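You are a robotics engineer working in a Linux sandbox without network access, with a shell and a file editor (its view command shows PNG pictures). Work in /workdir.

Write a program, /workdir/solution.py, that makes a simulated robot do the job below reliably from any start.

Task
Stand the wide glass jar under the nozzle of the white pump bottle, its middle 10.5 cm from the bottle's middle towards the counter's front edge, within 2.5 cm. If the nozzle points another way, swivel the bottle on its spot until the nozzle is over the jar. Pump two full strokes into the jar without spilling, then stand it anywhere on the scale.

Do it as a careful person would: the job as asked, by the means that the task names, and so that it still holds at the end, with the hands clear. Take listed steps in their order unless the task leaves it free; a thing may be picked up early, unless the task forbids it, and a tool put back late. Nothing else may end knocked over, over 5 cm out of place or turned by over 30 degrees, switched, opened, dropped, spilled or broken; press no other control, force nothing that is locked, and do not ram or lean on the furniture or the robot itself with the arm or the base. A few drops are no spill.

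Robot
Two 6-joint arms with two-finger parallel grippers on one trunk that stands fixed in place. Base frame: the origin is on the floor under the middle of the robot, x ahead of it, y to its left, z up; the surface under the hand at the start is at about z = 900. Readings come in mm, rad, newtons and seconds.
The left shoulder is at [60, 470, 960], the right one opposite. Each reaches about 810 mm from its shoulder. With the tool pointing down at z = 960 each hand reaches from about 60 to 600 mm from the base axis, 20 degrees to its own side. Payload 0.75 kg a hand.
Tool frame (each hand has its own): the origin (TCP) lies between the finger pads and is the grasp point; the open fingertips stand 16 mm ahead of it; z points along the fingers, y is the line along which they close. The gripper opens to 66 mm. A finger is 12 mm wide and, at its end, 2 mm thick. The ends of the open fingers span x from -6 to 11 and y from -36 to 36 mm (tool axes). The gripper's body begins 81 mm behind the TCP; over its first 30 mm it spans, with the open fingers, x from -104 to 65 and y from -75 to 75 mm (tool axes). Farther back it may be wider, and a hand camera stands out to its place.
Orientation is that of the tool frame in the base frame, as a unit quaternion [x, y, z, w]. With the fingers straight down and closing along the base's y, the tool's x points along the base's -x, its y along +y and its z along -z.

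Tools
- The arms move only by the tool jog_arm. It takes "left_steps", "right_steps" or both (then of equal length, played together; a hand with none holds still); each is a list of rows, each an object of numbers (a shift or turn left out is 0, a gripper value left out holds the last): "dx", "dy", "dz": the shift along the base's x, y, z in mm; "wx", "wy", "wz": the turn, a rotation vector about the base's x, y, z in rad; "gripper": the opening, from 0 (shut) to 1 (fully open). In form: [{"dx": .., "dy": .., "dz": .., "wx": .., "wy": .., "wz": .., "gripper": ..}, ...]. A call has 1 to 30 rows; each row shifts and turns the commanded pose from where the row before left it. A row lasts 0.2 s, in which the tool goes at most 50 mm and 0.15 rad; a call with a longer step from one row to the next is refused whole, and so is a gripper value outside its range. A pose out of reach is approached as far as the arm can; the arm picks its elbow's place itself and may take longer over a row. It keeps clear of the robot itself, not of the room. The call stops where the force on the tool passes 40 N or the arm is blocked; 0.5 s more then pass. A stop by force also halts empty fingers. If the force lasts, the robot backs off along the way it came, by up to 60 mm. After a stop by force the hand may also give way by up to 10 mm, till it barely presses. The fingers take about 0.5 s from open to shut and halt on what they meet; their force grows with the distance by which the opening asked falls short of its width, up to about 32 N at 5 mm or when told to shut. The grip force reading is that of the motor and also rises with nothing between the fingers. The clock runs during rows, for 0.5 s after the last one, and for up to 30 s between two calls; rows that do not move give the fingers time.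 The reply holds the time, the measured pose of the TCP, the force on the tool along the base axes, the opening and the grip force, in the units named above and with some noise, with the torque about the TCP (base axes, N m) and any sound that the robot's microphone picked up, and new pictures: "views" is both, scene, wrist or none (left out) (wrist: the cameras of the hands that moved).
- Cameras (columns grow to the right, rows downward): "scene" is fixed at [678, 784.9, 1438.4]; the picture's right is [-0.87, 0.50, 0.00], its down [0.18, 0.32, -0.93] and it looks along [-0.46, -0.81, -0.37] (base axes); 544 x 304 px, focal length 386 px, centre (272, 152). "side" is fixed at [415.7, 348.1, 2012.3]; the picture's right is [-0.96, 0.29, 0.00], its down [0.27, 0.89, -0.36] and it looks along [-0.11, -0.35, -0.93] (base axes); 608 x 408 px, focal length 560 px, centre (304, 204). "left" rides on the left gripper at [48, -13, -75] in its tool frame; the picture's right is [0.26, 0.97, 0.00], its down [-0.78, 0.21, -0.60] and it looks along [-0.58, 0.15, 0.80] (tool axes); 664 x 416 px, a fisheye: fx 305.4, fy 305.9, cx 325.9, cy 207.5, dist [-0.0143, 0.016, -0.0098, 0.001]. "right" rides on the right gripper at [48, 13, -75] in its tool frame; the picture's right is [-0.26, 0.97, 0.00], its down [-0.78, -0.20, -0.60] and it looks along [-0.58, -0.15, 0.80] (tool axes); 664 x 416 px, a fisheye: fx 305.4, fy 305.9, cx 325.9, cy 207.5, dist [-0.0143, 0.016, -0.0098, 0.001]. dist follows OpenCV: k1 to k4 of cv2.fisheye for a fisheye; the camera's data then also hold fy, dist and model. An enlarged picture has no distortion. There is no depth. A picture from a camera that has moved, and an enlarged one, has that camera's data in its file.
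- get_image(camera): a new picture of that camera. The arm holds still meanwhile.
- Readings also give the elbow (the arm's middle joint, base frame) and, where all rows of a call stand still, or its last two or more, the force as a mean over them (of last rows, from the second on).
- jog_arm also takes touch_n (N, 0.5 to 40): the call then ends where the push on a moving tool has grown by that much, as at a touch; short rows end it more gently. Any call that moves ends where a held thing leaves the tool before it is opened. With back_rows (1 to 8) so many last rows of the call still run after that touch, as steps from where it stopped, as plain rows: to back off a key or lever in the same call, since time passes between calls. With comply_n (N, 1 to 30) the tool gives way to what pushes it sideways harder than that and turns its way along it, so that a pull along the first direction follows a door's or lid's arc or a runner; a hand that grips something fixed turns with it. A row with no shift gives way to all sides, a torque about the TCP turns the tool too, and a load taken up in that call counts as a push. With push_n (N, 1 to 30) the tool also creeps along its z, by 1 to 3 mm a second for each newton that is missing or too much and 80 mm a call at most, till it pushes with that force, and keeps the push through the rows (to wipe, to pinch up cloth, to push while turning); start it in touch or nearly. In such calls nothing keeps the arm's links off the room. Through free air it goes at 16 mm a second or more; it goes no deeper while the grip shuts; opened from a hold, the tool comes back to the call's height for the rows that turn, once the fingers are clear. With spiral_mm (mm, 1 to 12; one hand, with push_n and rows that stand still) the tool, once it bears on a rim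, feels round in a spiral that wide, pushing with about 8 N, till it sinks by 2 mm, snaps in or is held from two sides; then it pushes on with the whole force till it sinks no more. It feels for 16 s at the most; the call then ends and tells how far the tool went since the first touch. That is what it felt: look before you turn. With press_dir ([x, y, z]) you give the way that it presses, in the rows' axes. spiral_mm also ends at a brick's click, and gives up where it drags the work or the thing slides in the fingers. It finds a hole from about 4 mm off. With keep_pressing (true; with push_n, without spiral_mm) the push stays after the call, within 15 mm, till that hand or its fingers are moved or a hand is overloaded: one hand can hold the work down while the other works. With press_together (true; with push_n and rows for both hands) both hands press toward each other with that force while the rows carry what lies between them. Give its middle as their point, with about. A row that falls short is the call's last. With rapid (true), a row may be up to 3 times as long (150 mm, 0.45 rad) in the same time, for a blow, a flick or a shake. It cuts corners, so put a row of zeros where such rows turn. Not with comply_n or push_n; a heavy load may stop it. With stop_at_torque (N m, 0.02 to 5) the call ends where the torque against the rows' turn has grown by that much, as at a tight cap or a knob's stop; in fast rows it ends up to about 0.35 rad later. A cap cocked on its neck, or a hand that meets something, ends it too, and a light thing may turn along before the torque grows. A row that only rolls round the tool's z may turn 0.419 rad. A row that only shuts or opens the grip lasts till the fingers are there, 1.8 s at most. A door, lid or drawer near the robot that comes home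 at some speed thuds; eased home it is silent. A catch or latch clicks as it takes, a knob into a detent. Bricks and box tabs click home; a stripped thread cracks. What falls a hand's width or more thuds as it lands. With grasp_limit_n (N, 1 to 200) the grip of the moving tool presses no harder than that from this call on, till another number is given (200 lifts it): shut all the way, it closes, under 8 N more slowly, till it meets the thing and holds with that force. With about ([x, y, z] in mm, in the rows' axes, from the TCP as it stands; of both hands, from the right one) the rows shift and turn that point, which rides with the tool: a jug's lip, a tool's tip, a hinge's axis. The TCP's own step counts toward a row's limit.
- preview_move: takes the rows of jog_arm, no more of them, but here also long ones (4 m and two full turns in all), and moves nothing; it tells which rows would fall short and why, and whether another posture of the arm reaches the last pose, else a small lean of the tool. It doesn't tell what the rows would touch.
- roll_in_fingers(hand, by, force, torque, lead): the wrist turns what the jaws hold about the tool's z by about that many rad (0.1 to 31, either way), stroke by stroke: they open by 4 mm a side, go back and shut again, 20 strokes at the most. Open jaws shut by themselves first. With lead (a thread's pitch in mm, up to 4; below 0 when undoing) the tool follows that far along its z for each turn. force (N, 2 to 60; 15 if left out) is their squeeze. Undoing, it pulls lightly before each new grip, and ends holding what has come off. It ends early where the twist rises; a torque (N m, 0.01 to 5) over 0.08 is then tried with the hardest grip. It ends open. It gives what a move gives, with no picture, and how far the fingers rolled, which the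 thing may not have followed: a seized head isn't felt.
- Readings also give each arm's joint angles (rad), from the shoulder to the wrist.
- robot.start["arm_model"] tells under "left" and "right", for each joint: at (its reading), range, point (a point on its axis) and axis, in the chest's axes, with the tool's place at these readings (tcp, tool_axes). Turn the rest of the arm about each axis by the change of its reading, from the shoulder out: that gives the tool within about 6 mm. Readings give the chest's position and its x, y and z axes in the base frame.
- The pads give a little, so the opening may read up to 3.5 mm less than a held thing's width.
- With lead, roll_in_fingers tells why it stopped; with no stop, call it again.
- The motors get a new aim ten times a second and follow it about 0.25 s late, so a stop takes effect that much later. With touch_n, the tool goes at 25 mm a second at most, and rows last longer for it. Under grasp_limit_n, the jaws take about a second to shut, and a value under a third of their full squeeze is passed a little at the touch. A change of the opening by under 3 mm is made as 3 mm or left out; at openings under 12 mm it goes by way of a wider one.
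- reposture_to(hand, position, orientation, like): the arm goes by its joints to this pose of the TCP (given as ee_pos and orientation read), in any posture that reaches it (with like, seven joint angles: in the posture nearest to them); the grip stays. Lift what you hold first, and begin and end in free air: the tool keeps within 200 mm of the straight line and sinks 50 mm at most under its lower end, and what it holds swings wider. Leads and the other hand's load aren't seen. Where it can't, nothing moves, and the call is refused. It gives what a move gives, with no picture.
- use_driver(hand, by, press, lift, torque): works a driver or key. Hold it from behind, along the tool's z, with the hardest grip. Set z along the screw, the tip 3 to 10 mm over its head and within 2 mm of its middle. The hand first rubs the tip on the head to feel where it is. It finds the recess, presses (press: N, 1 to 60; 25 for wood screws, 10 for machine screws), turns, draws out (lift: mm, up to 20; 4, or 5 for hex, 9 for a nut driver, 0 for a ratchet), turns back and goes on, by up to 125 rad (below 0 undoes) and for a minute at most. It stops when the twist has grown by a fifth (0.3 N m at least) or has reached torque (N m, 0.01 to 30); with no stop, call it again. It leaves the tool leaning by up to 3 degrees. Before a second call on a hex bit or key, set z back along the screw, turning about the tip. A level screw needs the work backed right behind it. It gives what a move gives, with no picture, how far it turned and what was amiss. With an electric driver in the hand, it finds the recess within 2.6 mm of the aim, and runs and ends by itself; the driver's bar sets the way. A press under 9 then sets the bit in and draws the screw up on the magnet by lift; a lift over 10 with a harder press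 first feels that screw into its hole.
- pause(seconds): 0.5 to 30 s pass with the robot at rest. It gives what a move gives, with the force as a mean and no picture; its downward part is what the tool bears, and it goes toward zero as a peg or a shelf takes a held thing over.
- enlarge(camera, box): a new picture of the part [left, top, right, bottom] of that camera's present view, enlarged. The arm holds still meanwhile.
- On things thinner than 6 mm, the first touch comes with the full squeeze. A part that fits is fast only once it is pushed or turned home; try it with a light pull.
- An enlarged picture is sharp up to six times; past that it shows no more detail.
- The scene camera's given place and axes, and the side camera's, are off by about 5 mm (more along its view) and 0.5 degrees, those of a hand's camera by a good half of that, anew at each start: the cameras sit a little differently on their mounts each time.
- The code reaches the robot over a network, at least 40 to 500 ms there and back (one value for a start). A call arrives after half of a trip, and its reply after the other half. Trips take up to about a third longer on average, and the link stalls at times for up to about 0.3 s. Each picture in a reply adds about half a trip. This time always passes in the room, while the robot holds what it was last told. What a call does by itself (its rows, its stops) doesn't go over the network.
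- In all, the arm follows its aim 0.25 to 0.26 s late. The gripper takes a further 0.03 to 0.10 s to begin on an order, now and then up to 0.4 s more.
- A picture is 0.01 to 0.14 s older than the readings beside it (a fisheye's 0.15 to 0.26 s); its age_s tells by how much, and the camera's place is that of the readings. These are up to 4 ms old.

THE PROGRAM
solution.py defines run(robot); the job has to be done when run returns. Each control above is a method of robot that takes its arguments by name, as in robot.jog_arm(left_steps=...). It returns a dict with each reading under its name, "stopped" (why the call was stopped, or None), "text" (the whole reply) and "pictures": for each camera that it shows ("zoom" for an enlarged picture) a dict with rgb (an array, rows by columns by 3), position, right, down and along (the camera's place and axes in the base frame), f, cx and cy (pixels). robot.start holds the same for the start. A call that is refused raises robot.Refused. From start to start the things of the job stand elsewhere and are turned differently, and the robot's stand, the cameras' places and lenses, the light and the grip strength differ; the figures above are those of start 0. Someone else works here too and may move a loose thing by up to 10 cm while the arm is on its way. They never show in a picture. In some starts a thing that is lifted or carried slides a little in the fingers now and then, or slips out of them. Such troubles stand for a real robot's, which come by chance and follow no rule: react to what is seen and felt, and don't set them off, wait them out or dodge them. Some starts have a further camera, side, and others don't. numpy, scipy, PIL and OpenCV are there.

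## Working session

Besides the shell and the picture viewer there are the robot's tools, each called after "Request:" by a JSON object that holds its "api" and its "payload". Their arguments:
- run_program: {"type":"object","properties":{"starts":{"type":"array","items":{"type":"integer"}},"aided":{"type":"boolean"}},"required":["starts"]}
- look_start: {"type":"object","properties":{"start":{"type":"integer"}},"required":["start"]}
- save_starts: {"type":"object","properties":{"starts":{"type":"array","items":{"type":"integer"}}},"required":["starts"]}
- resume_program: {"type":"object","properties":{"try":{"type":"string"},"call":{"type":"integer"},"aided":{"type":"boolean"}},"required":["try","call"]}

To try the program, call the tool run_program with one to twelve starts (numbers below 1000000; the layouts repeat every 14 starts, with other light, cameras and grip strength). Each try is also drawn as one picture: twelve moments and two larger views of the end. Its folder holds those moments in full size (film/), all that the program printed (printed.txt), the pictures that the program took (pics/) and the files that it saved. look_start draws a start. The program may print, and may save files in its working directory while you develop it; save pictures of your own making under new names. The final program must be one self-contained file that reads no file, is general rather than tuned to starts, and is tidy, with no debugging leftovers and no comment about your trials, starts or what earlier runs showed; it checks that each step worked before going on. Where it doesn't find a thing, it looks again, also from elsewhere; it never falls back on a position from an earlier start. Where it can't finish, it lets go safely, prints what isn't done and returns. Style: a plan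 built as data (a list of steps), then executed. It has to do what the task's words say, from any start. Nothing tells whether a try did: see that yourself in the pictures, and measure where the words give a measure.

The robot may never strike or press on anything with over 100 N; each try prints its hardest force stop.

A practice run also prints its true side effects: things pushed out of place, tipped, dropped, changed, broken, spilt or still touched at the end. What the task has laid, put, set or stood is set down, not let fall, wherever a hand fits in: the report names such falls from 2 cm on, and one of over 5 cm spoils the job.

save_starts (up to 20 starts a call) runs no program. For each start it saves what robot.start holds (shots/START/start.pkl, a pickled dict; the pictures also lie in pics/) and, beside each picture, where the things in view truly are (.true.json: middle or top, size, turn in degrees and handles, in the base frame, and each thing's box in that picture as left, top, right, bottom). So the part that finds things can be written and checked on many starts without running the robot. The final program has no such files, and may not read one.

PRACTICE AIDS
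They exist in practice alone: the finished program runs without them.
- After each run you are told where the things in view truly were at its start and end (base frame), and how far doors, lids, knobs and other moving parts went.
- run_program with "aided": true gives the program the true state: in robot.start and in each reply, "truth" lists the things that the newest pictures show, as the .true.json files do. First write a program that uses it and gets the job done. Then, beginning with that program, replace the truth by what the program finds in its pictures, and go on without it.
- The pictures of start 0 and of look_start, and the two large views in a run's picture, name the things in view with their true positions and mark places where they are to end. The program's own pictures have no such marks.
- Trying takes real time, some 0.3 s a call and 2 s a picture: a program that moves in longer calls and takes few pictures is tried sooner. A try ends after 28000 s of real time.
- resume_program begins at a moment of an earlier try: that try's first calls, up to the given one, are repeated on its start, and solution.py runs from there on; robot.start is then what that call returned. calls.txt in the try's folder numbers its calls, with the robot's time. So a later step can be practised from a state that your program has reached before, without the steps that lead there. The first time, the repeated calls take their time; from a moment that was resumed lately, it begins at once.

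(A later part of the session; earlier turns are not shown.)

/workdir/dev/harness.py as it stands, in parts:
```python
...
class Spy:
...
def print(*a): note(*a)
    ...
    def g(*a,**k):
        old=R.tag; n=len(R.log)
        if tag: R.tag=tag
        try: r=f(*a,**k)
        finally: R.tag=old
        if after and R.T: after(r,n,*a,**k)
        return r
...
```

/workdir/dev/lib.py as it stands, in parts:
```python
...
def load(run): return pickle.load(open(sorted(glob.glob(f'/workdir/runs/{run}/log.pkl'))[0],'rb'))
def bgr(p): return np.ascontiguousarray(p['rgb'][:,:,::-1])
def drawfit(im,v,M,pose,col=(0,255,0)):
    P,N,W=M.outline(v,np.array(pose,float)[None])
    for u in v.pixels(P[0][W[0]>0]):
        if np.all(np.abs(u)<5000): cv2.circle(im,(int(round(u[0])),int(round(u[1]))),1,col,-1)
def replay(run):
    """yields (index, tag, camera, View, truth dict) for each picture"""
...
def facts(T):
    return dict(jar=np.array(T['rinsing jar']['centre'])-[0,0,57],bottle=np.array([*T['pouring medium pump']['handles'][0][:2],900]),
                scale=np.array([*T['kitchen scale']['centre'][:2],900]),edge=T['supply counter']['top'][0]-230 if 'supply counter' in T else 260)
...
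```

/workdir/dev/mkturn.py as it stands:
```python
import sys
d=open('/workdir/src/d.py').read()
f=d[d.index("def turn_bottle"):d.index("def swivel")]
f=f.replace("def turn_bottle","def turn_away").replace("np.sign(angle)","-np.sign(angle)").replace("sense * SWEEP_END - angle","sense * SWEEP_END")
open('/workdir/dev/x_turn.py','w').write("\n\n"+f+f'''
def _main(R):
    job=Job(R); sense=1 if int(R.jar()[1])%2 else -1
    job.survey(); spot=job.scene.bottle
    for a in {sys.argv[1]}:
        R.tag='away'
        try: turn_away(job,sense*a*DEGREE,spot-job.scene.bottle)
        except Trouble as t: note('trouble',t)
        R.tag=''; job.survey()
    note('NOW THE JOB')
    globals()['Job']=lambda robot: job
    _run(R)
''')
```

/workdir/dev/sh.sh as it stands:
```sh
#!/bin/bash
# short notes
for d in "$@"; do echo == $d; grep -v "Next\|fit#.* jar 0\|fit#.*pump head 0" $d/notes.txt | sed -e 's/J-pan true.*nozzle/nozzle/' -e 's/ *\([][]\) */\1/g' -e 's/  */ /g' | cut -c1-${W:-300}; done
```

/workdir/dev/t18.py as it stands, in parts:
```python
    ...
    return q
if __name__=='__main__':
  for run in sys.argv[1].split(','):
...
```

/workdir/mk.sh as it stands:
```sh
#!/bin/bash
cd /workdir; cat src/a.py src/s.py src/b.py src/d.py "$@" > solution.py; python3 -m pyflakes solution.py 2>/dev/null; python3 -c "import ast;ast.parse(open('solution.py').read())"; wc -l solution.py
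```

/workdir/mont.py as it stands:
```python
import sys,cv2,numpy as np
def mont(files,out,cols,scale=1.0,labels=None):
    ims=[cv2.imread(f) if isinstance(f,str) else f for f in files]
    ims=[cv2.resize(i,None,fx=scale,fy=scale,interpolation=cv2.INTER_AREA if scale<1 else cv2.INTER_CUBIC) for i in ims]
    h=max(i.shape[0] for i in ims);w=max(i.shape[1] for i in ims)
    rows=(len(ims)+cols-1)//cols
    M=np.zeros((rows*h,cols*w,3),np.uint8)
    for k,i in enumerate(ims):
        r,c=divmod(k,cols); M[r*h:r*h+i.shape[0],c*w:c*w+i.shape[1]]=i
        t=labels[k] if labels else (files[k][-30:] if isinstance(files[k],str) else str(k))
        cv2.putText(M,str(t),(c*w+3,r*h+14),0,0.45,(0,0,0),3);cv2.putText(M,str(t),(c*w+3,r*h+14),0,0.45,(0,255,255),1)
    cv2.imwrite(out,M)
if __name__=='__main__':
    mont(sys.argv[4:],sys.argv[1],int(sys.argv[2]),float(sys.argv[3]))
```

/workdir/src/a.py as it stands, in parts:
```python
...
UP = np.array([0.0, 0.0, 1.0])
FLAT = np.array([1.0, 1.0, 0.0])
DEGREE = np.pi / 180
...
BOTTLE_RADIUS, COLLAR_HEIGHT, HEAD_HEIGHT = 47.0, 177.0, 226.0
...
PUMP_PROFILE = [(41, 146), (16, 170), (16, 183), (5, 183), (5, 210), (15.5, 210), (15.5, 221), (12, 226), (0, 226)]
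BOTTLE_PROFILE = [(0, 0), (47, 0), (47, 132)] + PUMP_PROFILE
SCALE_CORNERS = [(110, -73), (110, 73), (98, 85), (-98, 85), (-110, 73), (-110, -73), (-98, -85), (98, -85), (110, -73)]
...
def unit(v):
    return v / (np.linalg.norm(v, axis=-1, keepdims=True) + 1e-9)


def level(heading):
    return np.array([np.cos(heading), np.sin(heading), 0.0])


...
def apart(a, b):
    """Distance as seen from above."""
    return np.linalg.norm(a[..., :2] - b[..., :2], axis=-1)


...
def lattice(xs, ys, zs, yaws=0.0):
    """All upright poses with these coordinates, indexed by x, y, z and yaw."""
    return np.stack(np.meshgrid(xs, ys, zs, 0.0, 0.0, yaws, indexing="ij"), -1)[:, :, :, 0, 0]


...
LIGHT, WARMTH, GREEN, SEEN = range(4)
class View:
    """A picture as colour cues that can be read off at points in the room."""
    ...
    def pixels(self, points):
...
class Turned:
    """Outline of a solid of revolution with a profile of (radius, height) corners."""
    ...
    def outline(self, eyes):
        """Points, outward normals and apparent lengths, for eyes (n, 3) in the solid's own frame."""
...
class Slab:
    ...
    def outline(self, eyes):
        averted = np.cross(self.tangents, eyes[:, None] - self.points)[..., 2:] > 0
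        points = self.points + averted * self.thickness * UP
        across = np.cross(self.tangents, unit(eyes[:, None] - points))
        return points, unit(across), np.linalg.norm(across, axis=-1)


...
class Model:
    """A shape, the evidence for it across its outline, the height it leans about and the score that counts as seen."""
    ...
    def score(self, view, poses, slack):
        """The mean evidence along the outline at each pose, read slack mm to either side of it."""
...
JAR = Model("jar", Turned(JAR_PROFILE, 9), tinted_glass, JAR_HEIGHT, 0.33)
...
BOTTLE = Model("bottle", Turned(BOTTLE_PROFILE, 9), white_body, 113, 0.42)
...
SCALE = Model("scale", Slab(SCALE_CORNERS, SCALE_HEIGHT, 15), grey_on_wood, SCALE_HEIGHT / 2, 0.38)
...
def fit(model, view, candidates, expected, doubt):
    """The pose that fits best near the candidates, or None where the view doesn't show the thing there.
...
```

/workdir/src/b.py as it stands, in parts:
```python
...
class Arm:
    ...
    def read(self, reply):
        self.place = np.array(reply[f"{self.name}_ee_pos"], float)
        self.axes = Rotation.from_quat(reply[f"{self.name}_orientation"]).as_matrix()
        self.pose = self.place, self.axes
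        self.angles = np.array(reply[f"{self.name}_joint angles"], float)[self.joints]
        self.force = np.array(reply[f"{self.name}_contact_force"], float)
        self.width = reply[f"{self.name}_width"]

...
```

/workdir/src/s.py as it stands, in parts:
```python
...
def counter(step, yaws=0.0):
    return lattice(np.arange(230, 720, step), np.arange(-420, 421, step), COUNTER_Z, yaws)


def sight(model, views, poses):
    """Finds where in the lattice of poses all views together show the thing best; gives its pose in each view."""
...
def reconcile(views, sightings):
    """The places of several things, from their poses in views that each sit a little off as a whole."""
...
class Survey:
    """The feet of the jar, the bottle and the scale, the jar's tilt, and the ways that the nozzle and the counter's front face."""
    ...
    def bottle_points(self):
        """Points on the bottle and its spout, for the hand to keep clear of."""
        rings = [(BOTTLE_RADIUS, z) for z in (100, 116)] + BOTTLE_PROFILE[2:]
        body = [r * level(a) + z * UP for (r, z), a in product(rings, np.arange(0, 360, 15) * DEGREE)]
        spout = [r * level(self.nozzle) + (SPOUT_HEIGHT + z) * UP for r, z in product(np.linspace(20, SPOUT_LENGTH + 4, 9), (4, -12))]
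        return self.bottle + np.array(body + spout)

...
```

```bash
cd /workdir; W=200 dev/sh.sh runs/020_* | sed -e 's/stroke \([0-9.]*\): \([a-z]*\) .* \([^ ]* [^ ]* [^ ]*\) q5/stroke \1 \2 \3 q5/' | grep -v "confirm bottle" | cut -c1-190
```

```text
== runs/020_start38
 survey#6 jar[341. -110. 900.]tilt 0 bottle[517. 45.]J-B true[-176. -155.]seen[-175.8 -158.6]nozzle 180/180 front 180[3, 3, 2]
 took right 1 45 w 4.4[338. -114. 901.]1 hand-jar[-29. 21.6 106.9]
 down 20/1 23/2 21/2 22/2 22/1 22/1 21/2 z[2.8 -2.5 -3.4 -1.8][411. 43. 904.]2 w 4.4
 survey#33 jar[411. 45. 900.]tilt 0 bottle[517. 45.]J-B true[-106. 0.]seen[-105.7 -2.]nozzle 180/180 front 180[3, 3, 2]
 confirm jar {'scene': 0.67, 'right': 0.51}
 stroke 21.7 left 20.6/19.0/25 21.7/20.0/29 21.6/20.0/30 q5 22 F[0.2 1. 30.4]bottle[517. 45.]
 confirm jar {'scene': 0.64, 'right': 0.52}
 stroke 21.5 left 21.4/20.0/30 21.4/20.0/32 21.5/20.0/27 q5 22 F[-8.9 7.4 24.9]bottle[517. 4
 survey#84 jar[411. 45. 900.]tilt 0 bottle[517. 45.]J-B true[-106. 0.]seen[-104.7 -3.2]nozzle 180/180 front 180[3, 3, 2]
 took left -1 45 w 5.2[406. 47. 902.]2 hand-jar[-24.1 -13.7 119.]
 down 27/6 32/7 32/7 31/7 37/6 33/6 z[4.1 2.5 0.9 0.5 0.5][371. 252. 922.]5 w 4.4
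Looking again: the scale is not to be seen.
 survey#117 jar[374. 251. 918.]tilt 0 bottle[517. 45.]J-B true[-143. 206.]seen[-141.6 205.2]nozzle 180/180 front 180[2, 3, 2]
The job is done.
== runs/020_start39
 survey#6 jar[360. -103. 900.]tilt 0 bottle[593. 31.]J-B true[-233. -134.]seen[-236.8 -114.3]nozzle 174/180 front 178[3, 3, 2]
 took right 1 45 w 5.0[356. -106. 901.]0 hand-jar[-27.8 18.9 113.5]
 down 20/1 17/2 17/2 19/1 19/1 20/1 18/2 z[0.8 -1.6 -2.2 0.5][486. 11. 904.]2 w 5.0
 survey#36 jar[484. 13. 900.]tilt 0 bottle[593. 31.]J-B true[-109. -18.]seen[-108.9 -2.2]nozzle 177/180 front 179[3, 3, 2]
 confirm jar {'scene': 0.73, 'right': 0.44}
 stroke 19.0 left 18.3/19.4/28 18.6/19.7/26 19.0/20.0/31 q5 19 F[-0.7 2.1 30.7
 confirm jar {'scene': 0.62, 'right': 0.43}
 stroke 18.0 left 17.7/20.0/31 17.8/20.0/32 18.0/20.0/33 q5 19 F[2
 survey#94 jar[484. 13. 900.]tilt 0 bottle[593. 31.]J-B true[-109. -18.]seen[-106.7 0.6]nozzle 177/180 front 179[3, 3, 2]
That did not work: the fingers missed the jar's rim.
 survey#112 jar[481. 8. 900.]tilt 0 bottle[593. 31.]J-B true[-112. -23.]seen[-110.7 -5.7]nozzle 177/180 front 179[3, 3, 2]
 took left -1 45 w 3.7[481. 10. 901.]0 hand-jar[-30.3 -25.4 120.4]
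 down 29/3 34/3 35/3 35/3 35/3 37/5 30/4 z[5.8 4.3 2.7 1.2 0.4 1.1][422. 268. 920.]3 w 3.7
 survey#144 jar[424. 266. 918.]tilt 0 bottle[593. 31.]J-B true[-169. 235.]seen[-166.1 264.3]nozzle 174/180 front 179[3, 3, 2]
The job is done.
== runs/020_start40
 survey#6 jar[310. -170. 900.]tilt 0 bottle[530. 14.]J-B true[-220. -184.]seen[-225.1 -193.2]nozzle 177/180 front 182[3, 3, 2]
 took right 1 45 w 5.6[307. -174. 901.]0 hand-jar[-32.3 29.1 117.7]
 down 19/2 22/2 19/2 19/2 18/2 18/2 18/2 17/2 z[2.8 -0.5 -0.7 -0.7][428. 12. 902.]2 w 5.3
 survey#34 jar[428. 13. 900.]tilt 0 bottle[530. 14.]J-B true[-102. -1.]seen[-103.6 -4.2]nozzle 177/180 front 181[3, 3, 2]
 confirm jar {'scene': 0.72, 'right': 0.55}
 stroke 22.7 left 22.1/19.4/22 22.6/20.0/25 22.7/20.0/26 q5 24 F[-7.7 6.5 24.4]bottle[531. 13.]
 confirm jar {'scene': 0.68, 'right': 0.55}
 stroke 21.2 left 19.9/18.6/25 21.1/20.0/21 21.2/20.0/29 q5 23 F[3.7 -4.5 28.5]bottle[530
 survey#85 jar[428. 13. 900.]tilt 0 bottle[530. 14.]J-B true[-102. -1.]seen[-102.1 -8.9]nozzle 177/180 front 181[3, 3, 2]
 took left -1 40 w 5.3[425. 18. 901.]1 hand-jar[-31.2 -23.7 112.5]
 down 28/4 35/4 34/4 34/4 38/5 36/4 29/4 z[5.6 3.1 2.5 2.4][366. 203. 921.]3 w 4.4
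 survey#113 jar[366. 201. 918.]tilt 0 bottle[530. 14.]J-B true[-164. 187.]seen[-166.1 181.9]nozzle 177/180 front 181[3, 3, 2]
The job is done.
== runs/020_start41
 survey#6 jar[322. -170. 900.]tilt 0 bottle[522. 15.]J-B true[-200. -185.]seen[-200.7 -184.6]nozzle 177/180 front 180[3, 3, 2]
 took right 1 45 w 5.6[320. -173. 901.]0 hand-jar[-25. 19.5 112.]
 down 4/5 8/5 7/6 8/5 8/5 8/5 6/5 z[6.1 5.5 5.5][418. 22. 902.]3 w 5.3
 survey#33 jar[416. 24. 900.]tilt 0 bottle[522. 15.]J-B true[-106. 9.]seen[-102.3 7.9]nozzle 180/180 front 180[3, 3, 2]
 confirm jar {'scene': 0.58, 'right': 0.52}
 stroke 20.4 left 18.6/18.2/25 20.4/20.0/22 20.4/20.0/29 q5 22 F[3. -2.3 29.2]bottle[522. 
 confirm jar {'scene': 0.56, 'right': 0.5}
 stroke 20.4 left 20.4/20.0/23 20.3/20.0/31 20.3/20.0/32 q5 23 F[0.8 -2.7 31.
 survey#88 jar[416. 24. 900.]tilt 0 bottle[522. 15.]J-B true[-106. 9.]seen[-102.6 13.]nozzle 180/180 front 180[3, 3, 2]
 took left -1 45 w 5.0[411. 28. 901.]1 hand-jar[-26.1 -17.5 116.7]
 down 31/3 35/4 35/4 35/4 38/4 34/3 z[4.1 1.4 0.7 0.4][367. 210. 920.]2 w 4.6
 survey#115 jar[367. 207. 918.]tilt 0 bottle[522. 15.]J-B true[-155. 192.]seen[-152.8 199.4]nozzle 177/180 front 180[3, 3, 2]
The job is done.
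== runs/020_start42
 survey#6 jar[291. -170. 900.]tilt 0 bottle[520. -13.]J-B true[-229. -157.]seen[-227.2 -157.4]nozzle 183/180 front 180[2, 3, 2]
 took right 1 45 w 5.7[287. -170. 902.]3 hand-jar[-28. 14.4 109.7]
 down 19/1 11/10 12/11 9/10 9/10 9/10 12/10 z[4.2 3.9 3.9][420. -6. 906.]10 w 4.1
 survey#33 jar[423. 3. 900.]tilt 0 bottle[520. -13.]J-B true[-97. 16.]seen[-95.1 17.]nozzle 180/180 front 179[3, 3, 2]
 took left -1 45 w 5.4[418. 7. 901.]0 hand-jar[-24.3 -15.1 118.]
 down 18/3 19/3 19/3 14/3 17/3 z[3.6 2. 1.9 2.1][414. -21. 904.]5 w 4.9
 survey#60 jar[417. -28. 900.]tilt 0 bottle[520. -13.]J-B true[-103. -15.]seen[-102. -13.8]nozzle 183/180 front 179[3, 3, 2]
 took right 1 40 w 5.1[412. -31. 901.]1 hand-jar[-23.6 12.3 115.9]
 down 7/3 20/4 21/4 21/4 15/4 z[4. 3.5 4.1][409. -12. 903.]4 w 5.1
 survey#85 jar[410. -8. 900.]tilt 0 bottle[520. -13.]J-B true[-110. 5.]seen[-108. 6.8]nozzle 183/180 front 179[3, 3, 2]
 confirm jar {'scene': 0.56, 'left': 0.42}
 stroke 22.0 right 21.9/20.0/30 21.9/20.0/30 22.0/20.0/31 q5 23 F[-6.1 -4.3 3
 confirm jar {'scene': 0.55, 'left': 0.42}
 stroke 22.1 right 21.1/19.1/25 22.1/20.0/27 22.1/20.0/32 q5 2
 survey#138 jar[410. -8. 900.]tilt 0 bottle[520. -13.]J-B true[-110. 5.]seen[-107.6 3.4]nozzle 183/180 front 179[2, 3, 2]
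 took left -1 45 w 4.6[403. -5. 901.]1 hand-jar[-24.6 -13.2 120.9]
 down 31/1 36/2 36/2 36/2 39/2 41/2 31/2 z[6.4 2.1 0.1 -0.5 -0.4][355. 197. 919.]1 w 4.6
 survey#169 jar[355. 195. 918.]tilt 0 bottle[520. -13.]J-B true[-165. 208.]seen[-158.6 198.6]nozzle 180/180 front 179[2, 3, 2]
The job is done.
== runs/020_start43
 survey#6 jar[310. -151. 900.]tilt 0 bottle[519. 25.]J-B true[-209. -176.]seen[-213.7 -180.6]nozzle 180/180 front 181[3, 3, 3]
 took right 1 45 w 6.2[309. -154. 901.]0 hand-jar[-24.3 16.8 110.6]
 down 12/3 22/2 20/3 18/2 18/3 18/3 18/3 17/4 z[3.4 0.1 -0.8 -1.5][413. 24. 902.]3 w 6.0
 survey#34 jar[412. 27. 900.]tilt 0 bottle[519. 25.]J-B true[-107. 2.]seen[-110. 2.2]nozzle 183/180 front 180[3, 3, 3]
 confirm jar {'scene': 0.77, 'right': 0.46}
 stroke 20.5 left 19.0/18.9/26 20.2/20.0/27 20.5/20.0/27 q5 20 F[-5.9 3.7 26.1
 confirm jar {'scene': 0.73, 'right': 0.44}
 stroke 20.3 left 18.2/18.1/19 20.2/20.0/28 20.3/20.0/29 q5 21 F[-0.9 1.7 
 survey#88 jar[412. 27. 900.]tilt 0 bottle[519. 25.]J-B true[-107. 2.]seen[-109. 3.7]nozzle 180/180 front 180[3, 3, 3]
 took left -1 45 w 5.2[407. 32. 901.]0 hand-jar[-28.7 -19.2 117.6]
 down 35/3 35/4 35/4 35/4 43/4 38/4 z[3.7 0.1 -2. -3.1 -2.5][358. 223. 921.]3 w 5.0
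 survey#118 jar[358. 221. 918.]tilt 0 bottle[519. 25.]J-B true[-161. 196.]seen[-166.2 204.1]nozzle 180/180 front 181[3, 3, 3]
The job is done.
```

```bash
cd /workdir; cat > dev/t16.py <<'E'
from lib import *
def groups(run):
    out=[];cur={}
    for i,tag,c,v,T in replay(run):
        if tag!='survey':
            if cur: out.append((n,cur,F)); cur={}
            continue
        if c in cur: out.append((n,cur,F)); cur={}
        cur[c]=v; F=facts(T); n=i+1
    if cur: out.append((n,cur,F))
    return out
if __name__=='__main__':
    ims=[];lab=[]
    for n,vs,F in groups(sys.argv[1]):
        if n not in [int(x) for x in sys.argv[2].split(',')]: continue
        S=Survey(list(vs.values()))
        print(n,'err jar',(S.jar-F['jar'])[:2],'bottle',(S.bottle-F['bottle'])[:2],'scale',(S.scale-F['scale'])[:2])
        for c,v in vs.items():
            im=bgr(v.picture).copy(); s=''
            for M,k in((JAR,'jar'),(BOTTLE,'bottle'),(SCALE,'scale')):
                p=S.sightings[M].get(v)
                if p is not None: drawfit(im,v,M,p); s+=f' {k} {(p[:3]-F[k])} {np.degrees(p[3:5])} {M.score(v,p,1):.2f}'
            print('  ',c,v.eye,s); ims.append(cv2.resize(im,(664,416))); lab.append(f'{n} {c}')
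    mont(ims,'v/a.png',3,0.85,lab)
E
cd dev; python3 t16.py 020_start39 6,36,144 && mv v/a.png ../v/a.png 2>/dev/null; cd ..; python3 dev/t16.py 020_start39 36,144 >/dev/null
```

```text
6 err jar [ -7.4 -11.9] bottle [ -4.3 -33. ] scale [ 12.  -12.6]
   scene [ 694.3  815.7 1421.9]  jar [-11.8 -20.1   0. ] [0. 0.] 0.63 bottle [-12.  -54.3   0. ] [0. 0.] 0.50
   left [ 200.8  275.2 1317. ]  jar [ 0.4 -9.9  9.2] [ 2.3 -0.5] 0.51 bottle [  6.7 -22.7  14.6] [ 0.3 -2.6] 0.53 scale [30.  -8.5  5.9] [0.9 1.6] 0.60
   right [ 199.5 -271.3 1313.7]  jar [ 3.  -6.5 -8.4] [0.2 1.8] 0.57 bottle [  7.  -22.7  -9.4] [1.5 0.8] 0.61 scale [ 25.7  11.5 -14.3] [-3.   1.9] 0.65
36 err jar [ -4.4 -13.9] bottle [ -4.5 -29.7] scale [ 8.6 -7.3]
   scene [ 694.3  815.7 1421.9]  jar [ -8.5 -17.1   0. ] [0. 0.] 0.72 bottle [-12.1 -54.    0. ] [0. 0.] 0.50
   left [ 258.5  254.5 1315.2]  jar [  6.  -15.8  -0.9] [ 1.2 -2.8] 0.56 bottle [  3.5 -16.7  11.4] [ 0.1 -3.6] 0.61 scale [24.2 -4.4  0.6] [ 0.6 -2.4] 0.56
   right [ 259.3 -252.9 1311.1]  jar [ 11.7  -5.9 -14.8] [0.7 0.3] 0.49 bottle [  4.5 -21.3  -4.6] [1.8 0. ] 0.60 scale [21.1  8.1 -4.8] [-3.2  1.9] 0.60
144 err jar [-2.1 -2.4] bottle [ -5.  -31.7] scale [2.3 0.4]
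   scene [ 694.3  815.7 1421.9]  jar [-6.7 -4.2  0. ] [0. 0.] 0.50 bottle [-11.9 -54.1   0. ] [0. 0.] 0.50
   left [ 214.6  334.7 1316.7]  jar [10.5 -6.   5.2] [ 0.8 -2.6] 0.50 bottle [  2.4 -18.8   7.6] [ 1.5 -2.7] 0.58 scale [21.1 -2.8  1.3] [ 0.9 -1.2] 0.59
   right [ 225.5 -225.8 1309.5]  jar [ 13.2 -18.3   6.9] [-0.1  1.4] 0.40 bottle [  0.1 -23.   -7.6] [ 1.5 -0. ] 0.61 scale [ 18.1   6.6 -11. ] [-3.   1.9] 0.69
```

View /workdir/v/a.png

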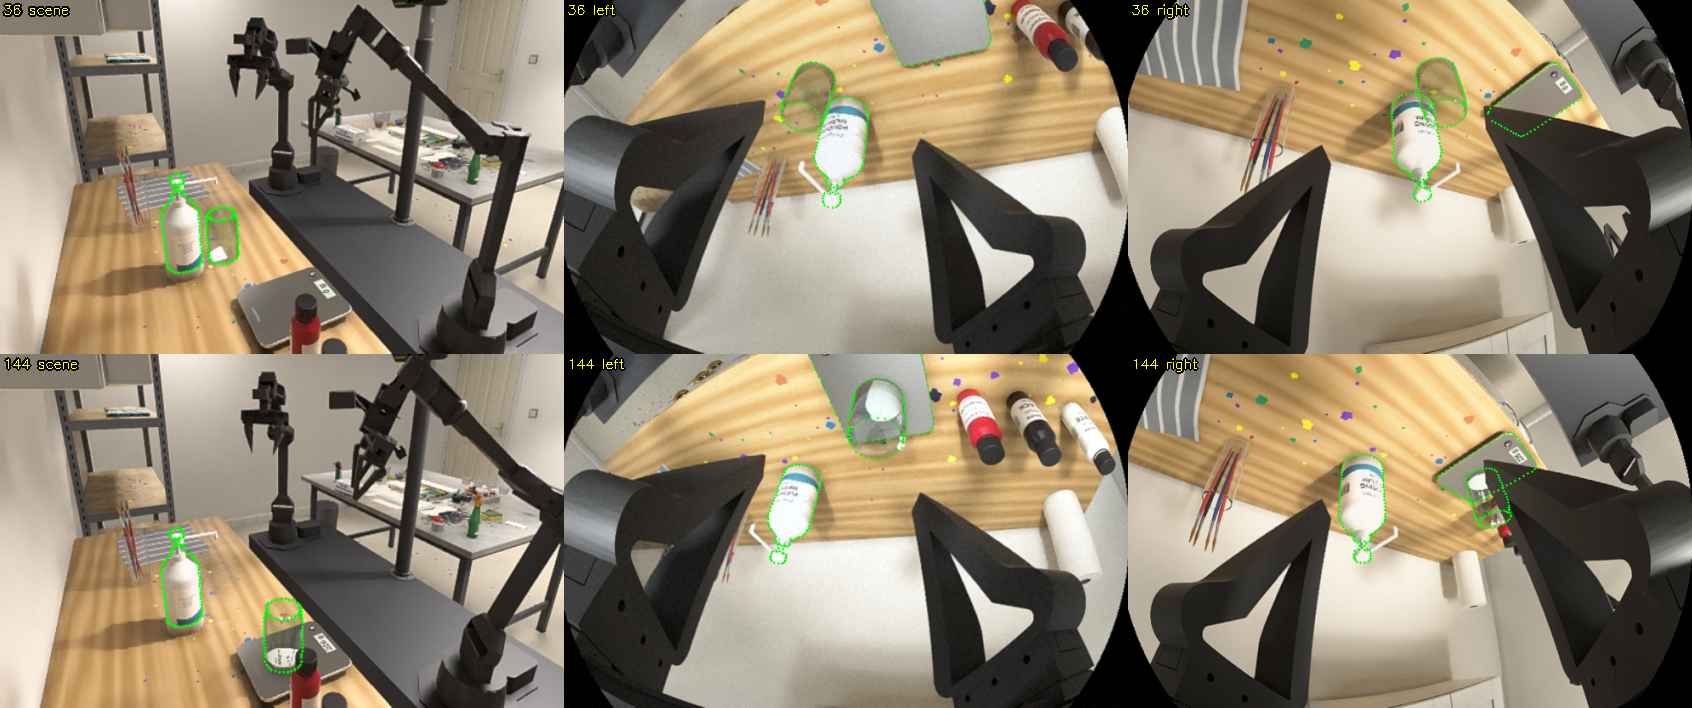

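```bash
cd /workdir; cat dev/t12.py | head -30; python3 - <<'E'
import json
for t in json.load(open('/workdir/shots/39/pics/000_scene.true.json')):
    if 'medium' in t['name'] or 'jar' in t['name']: print(t)
E
```

```text
from lib import *
drop=sys.argv[2].split(',') if len(sys.argv)>2 else []
for run in sorted(os.listdir('runs')):
    if not os.path.exists(f'runs/{run}/log.pkl') or run[:3] not in sys.argv[1].split(','): continue
    for tag,V,F in surveys(run):
        t=time.time(); views=[v for c,v in V.items() if c not in drop]
        try: S=Survey(views)
        except Trouble as e: print(run,tag,len(views),'TROUBLE',e); continue
        e=lambda a:'(%4.0f%4.0f)'%tuple(a[:2])
        print(f'{run:12s}{tag:7s}',len(views),'jar',e(S.jar-F['jar']),'%3.0f'%(S.jar-F['jar'])[2],len(S.jar_fits),'J-B',e(S.jar-S.bottle-F['jar']+F['bottle']),'J-S',e(S.jar-S.scale-F['jar']+F['scale']),'yaw %.0f nozzle %.0f front %.0f'%tuple(np.degrees([bearing(S.scale_axes[:,0]),S.nozzle,S.front])),'%.1fs'%(time.time()-t),flush=True)Traceback (most recent call last):
  File "<stdin>", line 3, in <module>
TypeError: string indices must be integers, not 'str'
```

```bash
cd /workdir; python3 - <<'E'
import json
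d=json.load(open('/workdir/shots/39/pics/000_scene.true.json')); print(d.keys())
for k,v in d.items():
    if isinstance(v,list):
        for t in v:
            if isinstance(t,dict) and any(w in t.get('name','') for w in('medium','jar','scale')): print(t)
E
```

```text
dict_keys(['time_s', 'things'])
{'name': 'rinsing jar', 'centre': [360.0, -103.0, 957.0], 'size': [84.0, 84.0, 115.0], 'yaw': -90.0, 'tilt': 0, 'foot_top_z': [900.0, 1015.0], 'box': [227, 158, 254, 200]}
{'name': 'pouring medium pump', 'centre': [576.0, 31.0, 1114.0], 'handles': [[593.0, 31.0, 1126.0]], 'moves': 'slides', 'axis': [0.0, 0.0, -1.0], 'now': -0.0, 'shut_open': [0.0, 20.0], 'box': [164, 152, 210, 173]}
{'name': 'kitchen scale pan', 'top': [418.0, 267.0, 918.0], 'size': [146.0, 140.0], 'yaw': -90.0}
{'name': 'kitchen scale', 'centre': [400.0, 267.0, 909.0], 'size': [170.0, 220.0, 18.0], 'yaw': -90.0, 'tilt': 0, 'foot_top_z': [900.0, 918.0], 'box': [228, 230, 339, 299]}
{'name': 'kitchen scale tare button', 'centre': [314.0, 212.0, 919.0], 'handles': [[314.0, 212.0, 921.0]], 'moves': 'slides', 'axis': [0.0, 0.0, -1.0], 'now': -0.0, 'shut_open': [0.0, 2.0]}
```

```bash
cd /workdir; cat > dev/t17.py <<'E'
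from lib import *
# bottle fit in the scene view of each saved start: top row against the true box
def data():
    for s in sorted(os.listdir('shots'),key=int):
        st=pickle.load(open(f'shots/{s}/start.pkl','rb')); T={t['name']:t for t in json.load(open(f'shots/{s}/pics/000_scene.true.json'))['things']}
        if 'pouring medium pump' not in T or 'box' not in T['pouring medium pump']: continue
        P=T['pouring medium pump']; yield s,View('scene',st['pictures']['scene']),np.array([*P['handles'][0][:2],900]),P['box']
def test(M,D,show=False):
    out=[];ims=[];lab=[]
    for s,v,B,box in D:
        L=lattice(np.arange(-60,61,10)+round(B[0],-1),np.arange(-80,81,10)+round(B[1],-1),900); sc=M.score(v,L,5); g=L.reshape(-1,6)[np.argmax(sc)]
        en=M.enough; M.enough=-1; p=fit(M,v,g,g,[40,40,0,0,0,0]); M.enough=en
        Pt,N,W=M.outline(v,p[None]); top=v.pixels(Pt[0][W[0]>0])[:,1].min()+0.5
        out.append((top-box[1],(p[:3]-B)@unit((B-v.eye)*FLAT),M.score(v,p,1)))
        if show and abs(out[-1][0]-0.5)>1.6:
            u=v.pixels(B+110*UP).astype(int); im=bgr(v.picture).copy(); raw=im.copy(); drawfit(im,v,M,p)
            c=lambda a:cv2.resize(np.pad(a,((80,80),(80,80),(0,0)))[u[1]+80-65:u[1]+80+65,u[0]+80-35:u[0]+80+35],None,fx=2.5,fy=2.5,interpolation=cv2.INTER_CUBIC)
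            ims.append(np.hstack([c(raw),c(im)])); lab.append(f'{s} {out[-1][0]:.1f} {out[-1][1]:.0f}')
    if ims: mont(ims[:10],'v/a.png',5,1,lab[:10])
    return np.array(out)
if __name__=='__main__':
    D=list(data()); o=test(BOTTLE,D,True); print(len(o)); print(np.sort(o[:,0])); print(np.sort(o[:,1]).round()); print(np.sort(o[:,2]*100).round())
E
python3 dev/t17.py
```

```text
60
[-3.2 -2.5 -2.3 -2.1 -2.1 -2.1 -1.9 -1.4 -1.2 -1.2 -1.1 -1.1 -1.  -1.  -0.9 -0.9 -0.8 -0.8 -0.8 -0.8 -0.6 -0.6 -0.5 -0.4 -0.4 -0.4 -0.3 -0.2 -0.1 -0.1 -0.   0.1  0.2  0.3  0.3  0.3  0.4  0.5  0.5  0.6  0.6  0.8  0.8
  1.   1.   1.1  1.4  1.4  1.6  1.7  1.8  1.8  2.5  2.5  2.9  3.   4.6  4.7  5.9  6.9]
[-20. -19. -15. -15. -13.  -7.  -6.  -6.  -5.  -3.  -3.  -1.   1.   2.   2.   2.   2.   4.   5.   5.   6.   6.   6.   7.   8.   8.  10.  11.  11.  12.  12.  12.  12.  14.  15.  15.  15.  16.  16.  18.  18.  19.  19.
  20.  21.  21.  24.  25.  26.  29.  30.  30.  31.  32.  32.  33.  34.  34.  55.  65.]
[38. 40. 41. 43. 49. 51. 51. 53. 55. 55. 55. 55. 57. 58. 58. 59. 60. 61. 61. 61. 61. 61. 62. 63. 63. 63. 63. 64. 65. 66. 66. 66. 66. 67. 67. 68. 68. 68. 68. 69. 69. 70. 70. 70. 71. 72. 72. 72. 72. 73. 73. 73. 73. 74.
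 74. 74. 75. 75. 75. 76.]
```

View /workdir/v/a.png

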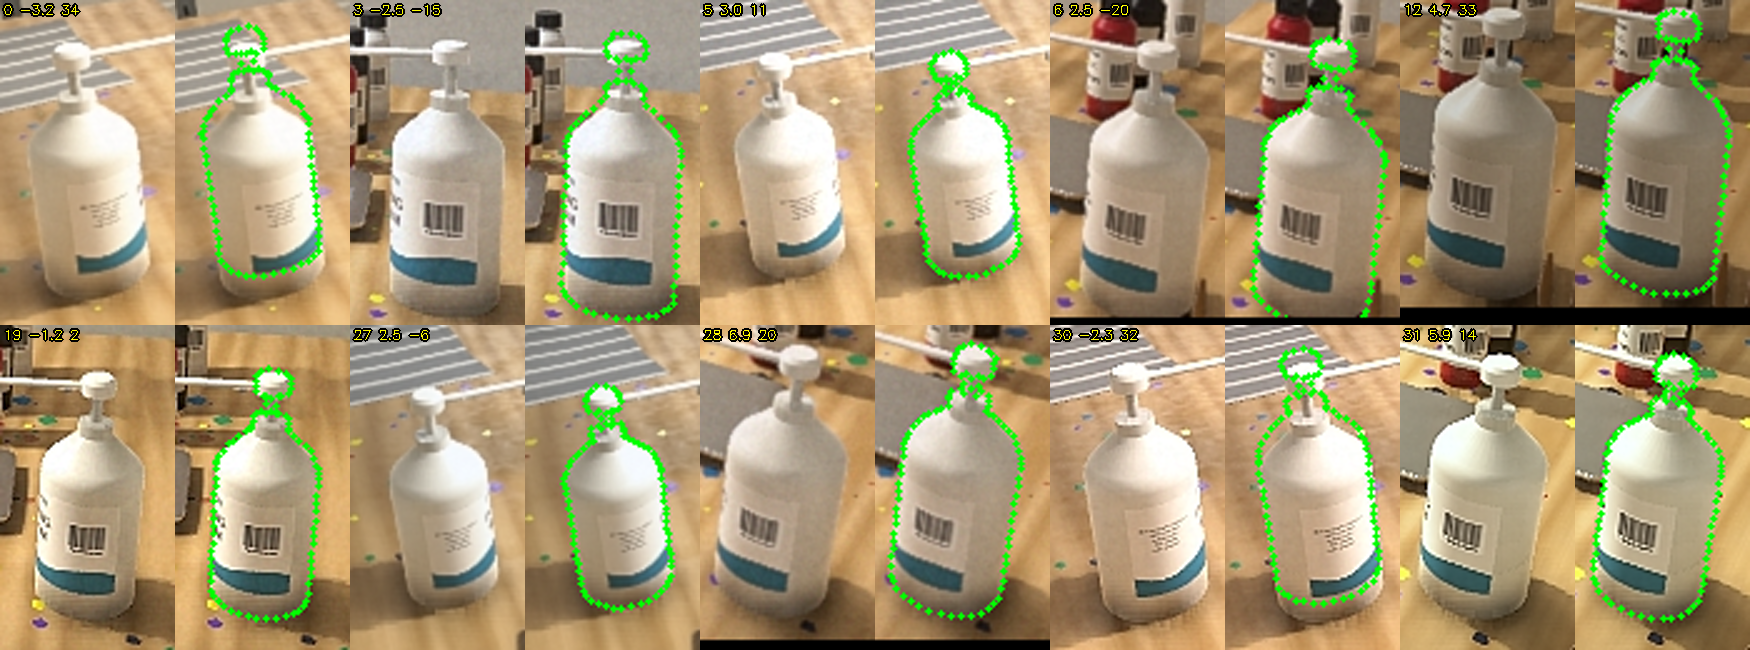

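```bash
cd /workdir; cat > dev/t18.py <<'E'
from t17 import *
D=list(data())
# reference: the jar's own along-view error in the same picture
J=[]
for s,v,B,box in D:
    T={t['name']:t for t in json.load(open(f'shots/{s}/pics/000_scene.true.json'))['things']}
    if 'rinsing jar' not in T: J.append(np.nan); continue
    e=np.r_[np.array(T['rinsing jar']['centre'])-[0,0,57],0,0,0]; p=fit(JAR,v,lattice(np.arange(-30,31,6),np.arange(-48,49,6),0)+e,e,[40,40,0,0,0,0])
    J.append(np.nan if p is None else (p[:3]-e[:3])@unit((e[:3]-v.eye)*FLAT))
J=np.array(J); print('jar',np.nanmean(J).round(1),np.nanstd(J).round(1),np.isnan(J).sum())
def white2(inside,outside):
    step=inside-outside
    white=np.clip((0.6-inside[...,WARMTH])/0.2,0,1)*(inside[...,LIGHT]>-1.0)
    return white*np.tanh(np.hypot(np.minimum(step[...,WARMTH],0)/0.35,np.maximum(step[...,LIGHT],0)/0.4))-0.3*(1-white)
for name,prof,ev,sp in (('old',BOTTLE_PROFILE,white_body,9),('nofoot',[(47,45),(47,132)]+PUMP_PROFILE,white_body,9),('nofoot20',[(47,20),(47,132)]+PUMP_PROFILE,white_body,9),('nofoot6',[(47,45),(47,132)]+PUMP_PROFILE,white_body,6),('w2',BOTTLE_PROFILE,white2,9),('nofoot w2',[(47,45),(47,132)]+PUMP_PROFILE,white2,9)):
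    o=test(Model('b',Turned(prof,sp),ev,113,0.42),D); d=o[:,1]-J; d=np.sort(d[~np.isnan(d)])
    print(name,'along %.1f±%.1f'%(o[:,1].mean(),o[:,1].std()),'rel %.1f±%.1f'%(d.mean(),d.std()),d[:3],d[-6:],'score',np.sort(o[:,2]*100)[:5].round())
E
python3 dev/t18.py
```

```text
jar 7.1 12.9 0
old along 12.3±16.3 rel 5.2±8.5 [-9.6 -9.2 -7.1] [15.  15.3 22.9 25.7 33.2 38.7] score [38. 40. 41. 43. 49.]
nofoot along 7.9±17.4 rel 0.8±7.3 [-19.1 -14.7 -10. ] [11.8 11.9 14.  14.5 15.3 15.5] score [48. 48. 49. 53. 54.]
nofoot20 along 7.9±17.3 rel 0.8±7.2 [-18.8 -13.4  -8.7] [11.8 13.6 14.3 14.6 15.3 15.7] score [52. 52. 53. 53. 54.]
nofoot6 along 7.6±17.5 rel 0.5±7.2 [-18.  -17.7 -10.2] [ 9.3 10.1 12.3 16.  17.3 17.3] score [48. 49. 49. 52. 53.]
w2 along 12.2±16.6 rel 5.1±8.0 [-10.1  -8.8  -7.1] [13.2 13.9 16.  17.8 30.2 38.7] score [34. 38. 42. 43. 49.]
nofoot w2 along 8.6±17.3 rel 1.5±7.2 [-15.5 -14.8  -8.9] [11.9 14.3 14.4 15.8 15.8 17.3] score [46. 47. 47. 48. 49.]
```

```bash
cd /workdir; cat > dev/t19.py <<'E'
from t16 import *
from multiprocessing import Pool
V={'old':BOTTLE,'nofoot20':Model('bottle',Turned([(47,20),(47,132)]+PUMP_PROFILE,9),white_body,113,0.42)}
def one(run):
    G=[g for g in groups(run) if len(g[1])>=3]; P=[g for g in G if apart(g[2]['jar'],g[2]['bottle'])<130]
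    res=[]
    for n,vs,F in P[:1]+P[-1:]:
        for drop in ('','side'):
            if not drop and 'side' not in vs: continue
            views=[v for c,v in vs.items() if c!=drop]
            try: S=Survey(views)
            except Trouble as t: print(run,n,drop,t); continue
            for k,M in V.items():
                try: b=sight(M,views,counter(10)) if k!='old' else S.sightings[BOTTLE]
                except Trouble as t: print(run,n,drop,k,t); continue
                pl=reconcile(views,[S.sightings[JAR],b,S.sightings[SCALE]])
                res.append((run,n,drop,k,pl[0]-pl[1]-(F['jar']-F['bottle'])[:2],len(b),{v.camera:(p[:3]-F['bottle'],M.score(v,p,1)) for v,p in b.items()},{v.camera:p[:3]-F['jar'] for v,p in S.sightings[JAR].items()},views and {v.camera:v.eye for v in views},F))
    return res
if __name__=='__main__':
    runs=[os.path.basename(os.path.dirname(f)) for f in sorted(glob.glob('runs/0[12]*/notes.txt')) if os.path.basename(os.path.dirname(f))[:3] in('010','011','012','013','014','015','019','020')]
    print(len(runs)); R=sum(Pool(2).map(one,runs,1),[]); pickle.dump(R,open('dev/t19.pkl','wb'))
    for drop in('','side'):
        for k in V:
            e=np.array([np.linalg.norm(r[4]) for r in R if r[2]==drop and r[3]==k]); print(drop or 'all',k,len(e),'mean %.1f'%e.mean(),np.sort(e)[-8:],'views',np.mean([r[5] for r in R if r[2]==drop and r[3]==k]).round(2))
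E
OMP_NUM_THREADS=1 timeout 570 python3 dev/t19.py
```

```text
23
019_start32 227  the scale is not to be seen
019_start32 227 side the scale is not to be seen
019_start38 268 side the scale is not to be seen
all old 33 mean 1.4 [2.  2.  2.  2.  2.1 2.3 2.4 3. ] views 3.91
all nofoot20 33 mean 1.0 [1.5 1.5 1.6 1.6 1.6 1.7 1.9 2.4] views 4.0
side old 44 mean 4.3 [ 5.2  5.2  5.5  7.9 15.8 17.3 17.6 17.7] views 2.93
side nofoot20 44 mean 3.2 [4.8 5.1 5.2 5.2 5.3 6.3 6.8 8.2] views 3.0
```

```bash
cd /workdir; cat > dev/t20.py <<'E'
from t16 import *
V={'old':BOTTLE,'nofoot20':Model('bottle',Turned([(47,20),(47,132)]+PUMP_PROFILE,9),white_body,113,0.42)}
runs=[os.path.basename(os.path.dirname(f)) for f in sorted(glob.glob('runs/0[12]*/notes.txt')) if os.path.basename(os.path.dirname(f))[:3] in('013','014','015','020')]
res={k:{d:[] for d in(0,15,25,40,70)} for k in V}; sc=[]
for run in runs:
    G=[g for g in groups(run) if len(g[1])>=3]; P=[g for g in G if apart(g[2]['jar'],g[2]['bottle'])<130]
    n,vs,F=P[0]; views=list(vs.values())
    for k,M in V.items():
        b=sight(M,views,lattice(np.arange(-60,61,10),np.arange(-60,61,10),0,0)+np.r_[F['bottle'].round(-1),0,0,0])
        for d in res[k]:
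            for a in range(0,360,30):
                res[k][d].append(max(M.score(v,p+np.r_[d*level(a*DEGREE),0,0,0],2) for v,p in b.items() if v.camera!='left'))
    v=vs['scene']; e=np.r_[F['scale'],0,0,0]; en=SCALE.enough; SCALE.enough=-1; p=fit(SCALE,v,lattice(np.arange(-30,31,6),np.arange(-48,49,6),0)+e,e,[40,40,0,0,0,.1]); SCALE.enough=en; sc.append((round(float(SCALE.score(v,p,1)),2),(p-e)[:2].round()))
for k in V:
    for d,s in res[k].items(): s=np.array(s); print(k,d,'pass %.2f'%(s>=0.42).mean(),'pass.5 %.2f'%(s>=0.5).mean(),'min %.2f max %.2f'%(s.min(),s.max()))
print(sc)
E
OMP_NUM_THREADS=1 timeout 570 python3 dev/t20.py
```

```text
old 0 pass 1.00 pass.5 1.00 min 0.60 max 0.76
old 15 pass 0.10 pass.5 0.03 min -0.01 max 0.60
old 25 pass 0.02 pass.5 0.00 min -0.05 max 0.50
old 40 pass 0.00 pass.5 0.00 min -0.10 max 0.46
old 70 pass 0.00 pass.5 0.00 min -0.13 max 0.30
nofoot20 0 pass 1.00 pass.5 1.00 min 0.63 max 0.80
nofoot20 15 pass 0.13 pass.5 0.07 min -0.04 max 0.66
nofoot20 25 pass 0.05 pass.5 0.00 min -0.08 max 0.52
nofoot20 40 pass 0.01 pass.5 0.00 min -0.08 max 0.45
nofoot20 70 pass 0.00 pass.5 0.00 min -0.10 max 0.32
[(0.33, array([ -4., -11.])), (0.21, array([-1., 31.])), (0.3, array([-1., 31.])), (0.25, array([22., 20.])), (0.22, array([-9.,  3.])), (0.24, array([ 3., 28.])), (0.29, array([  6., -16.])), (0.34, array([11., 20.])), (0.29, array([-1., 31.])), (0.2, array([-2., -6.])), (0.32, array([ 4., 28.])), (0.19, array([10.,  6.])), (0.35, array([-13., -15.])), (0.26, array([ 8., 48.])), (0.32, array([2., 5.])), (0.19, array([13., -3.])), (0.53, array([ -1., -26.]))]
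```

```bash
cd /workdir; python3 - <<'E'
def sub(f,a,b):
    s=open(f).read(); assert s.count(a)==1,(f,a,s.count(a)); open(f,'w').write(s.replace(a,b))
sub('src/a.py','BOTTLE_PROFILE = [(0, 0), (47, 0), (47, 132)] + PUMP_PROFILE','BOTTLE_PROFILE = [(BOTTLE_RADIUS, 20), (BOTTLE_RADIUS, 132)] + PUMP_PROFILE')
sub('src/s.py','BOTTLE_PROFILE[2:]','BOTTLE_PROFILE[1:]')
E
python3 dev/mkturn.py "(48,48,48)"; ./mk.sh dev/harness.py dev/x_turn.py
```

```text
961 solution.py
```

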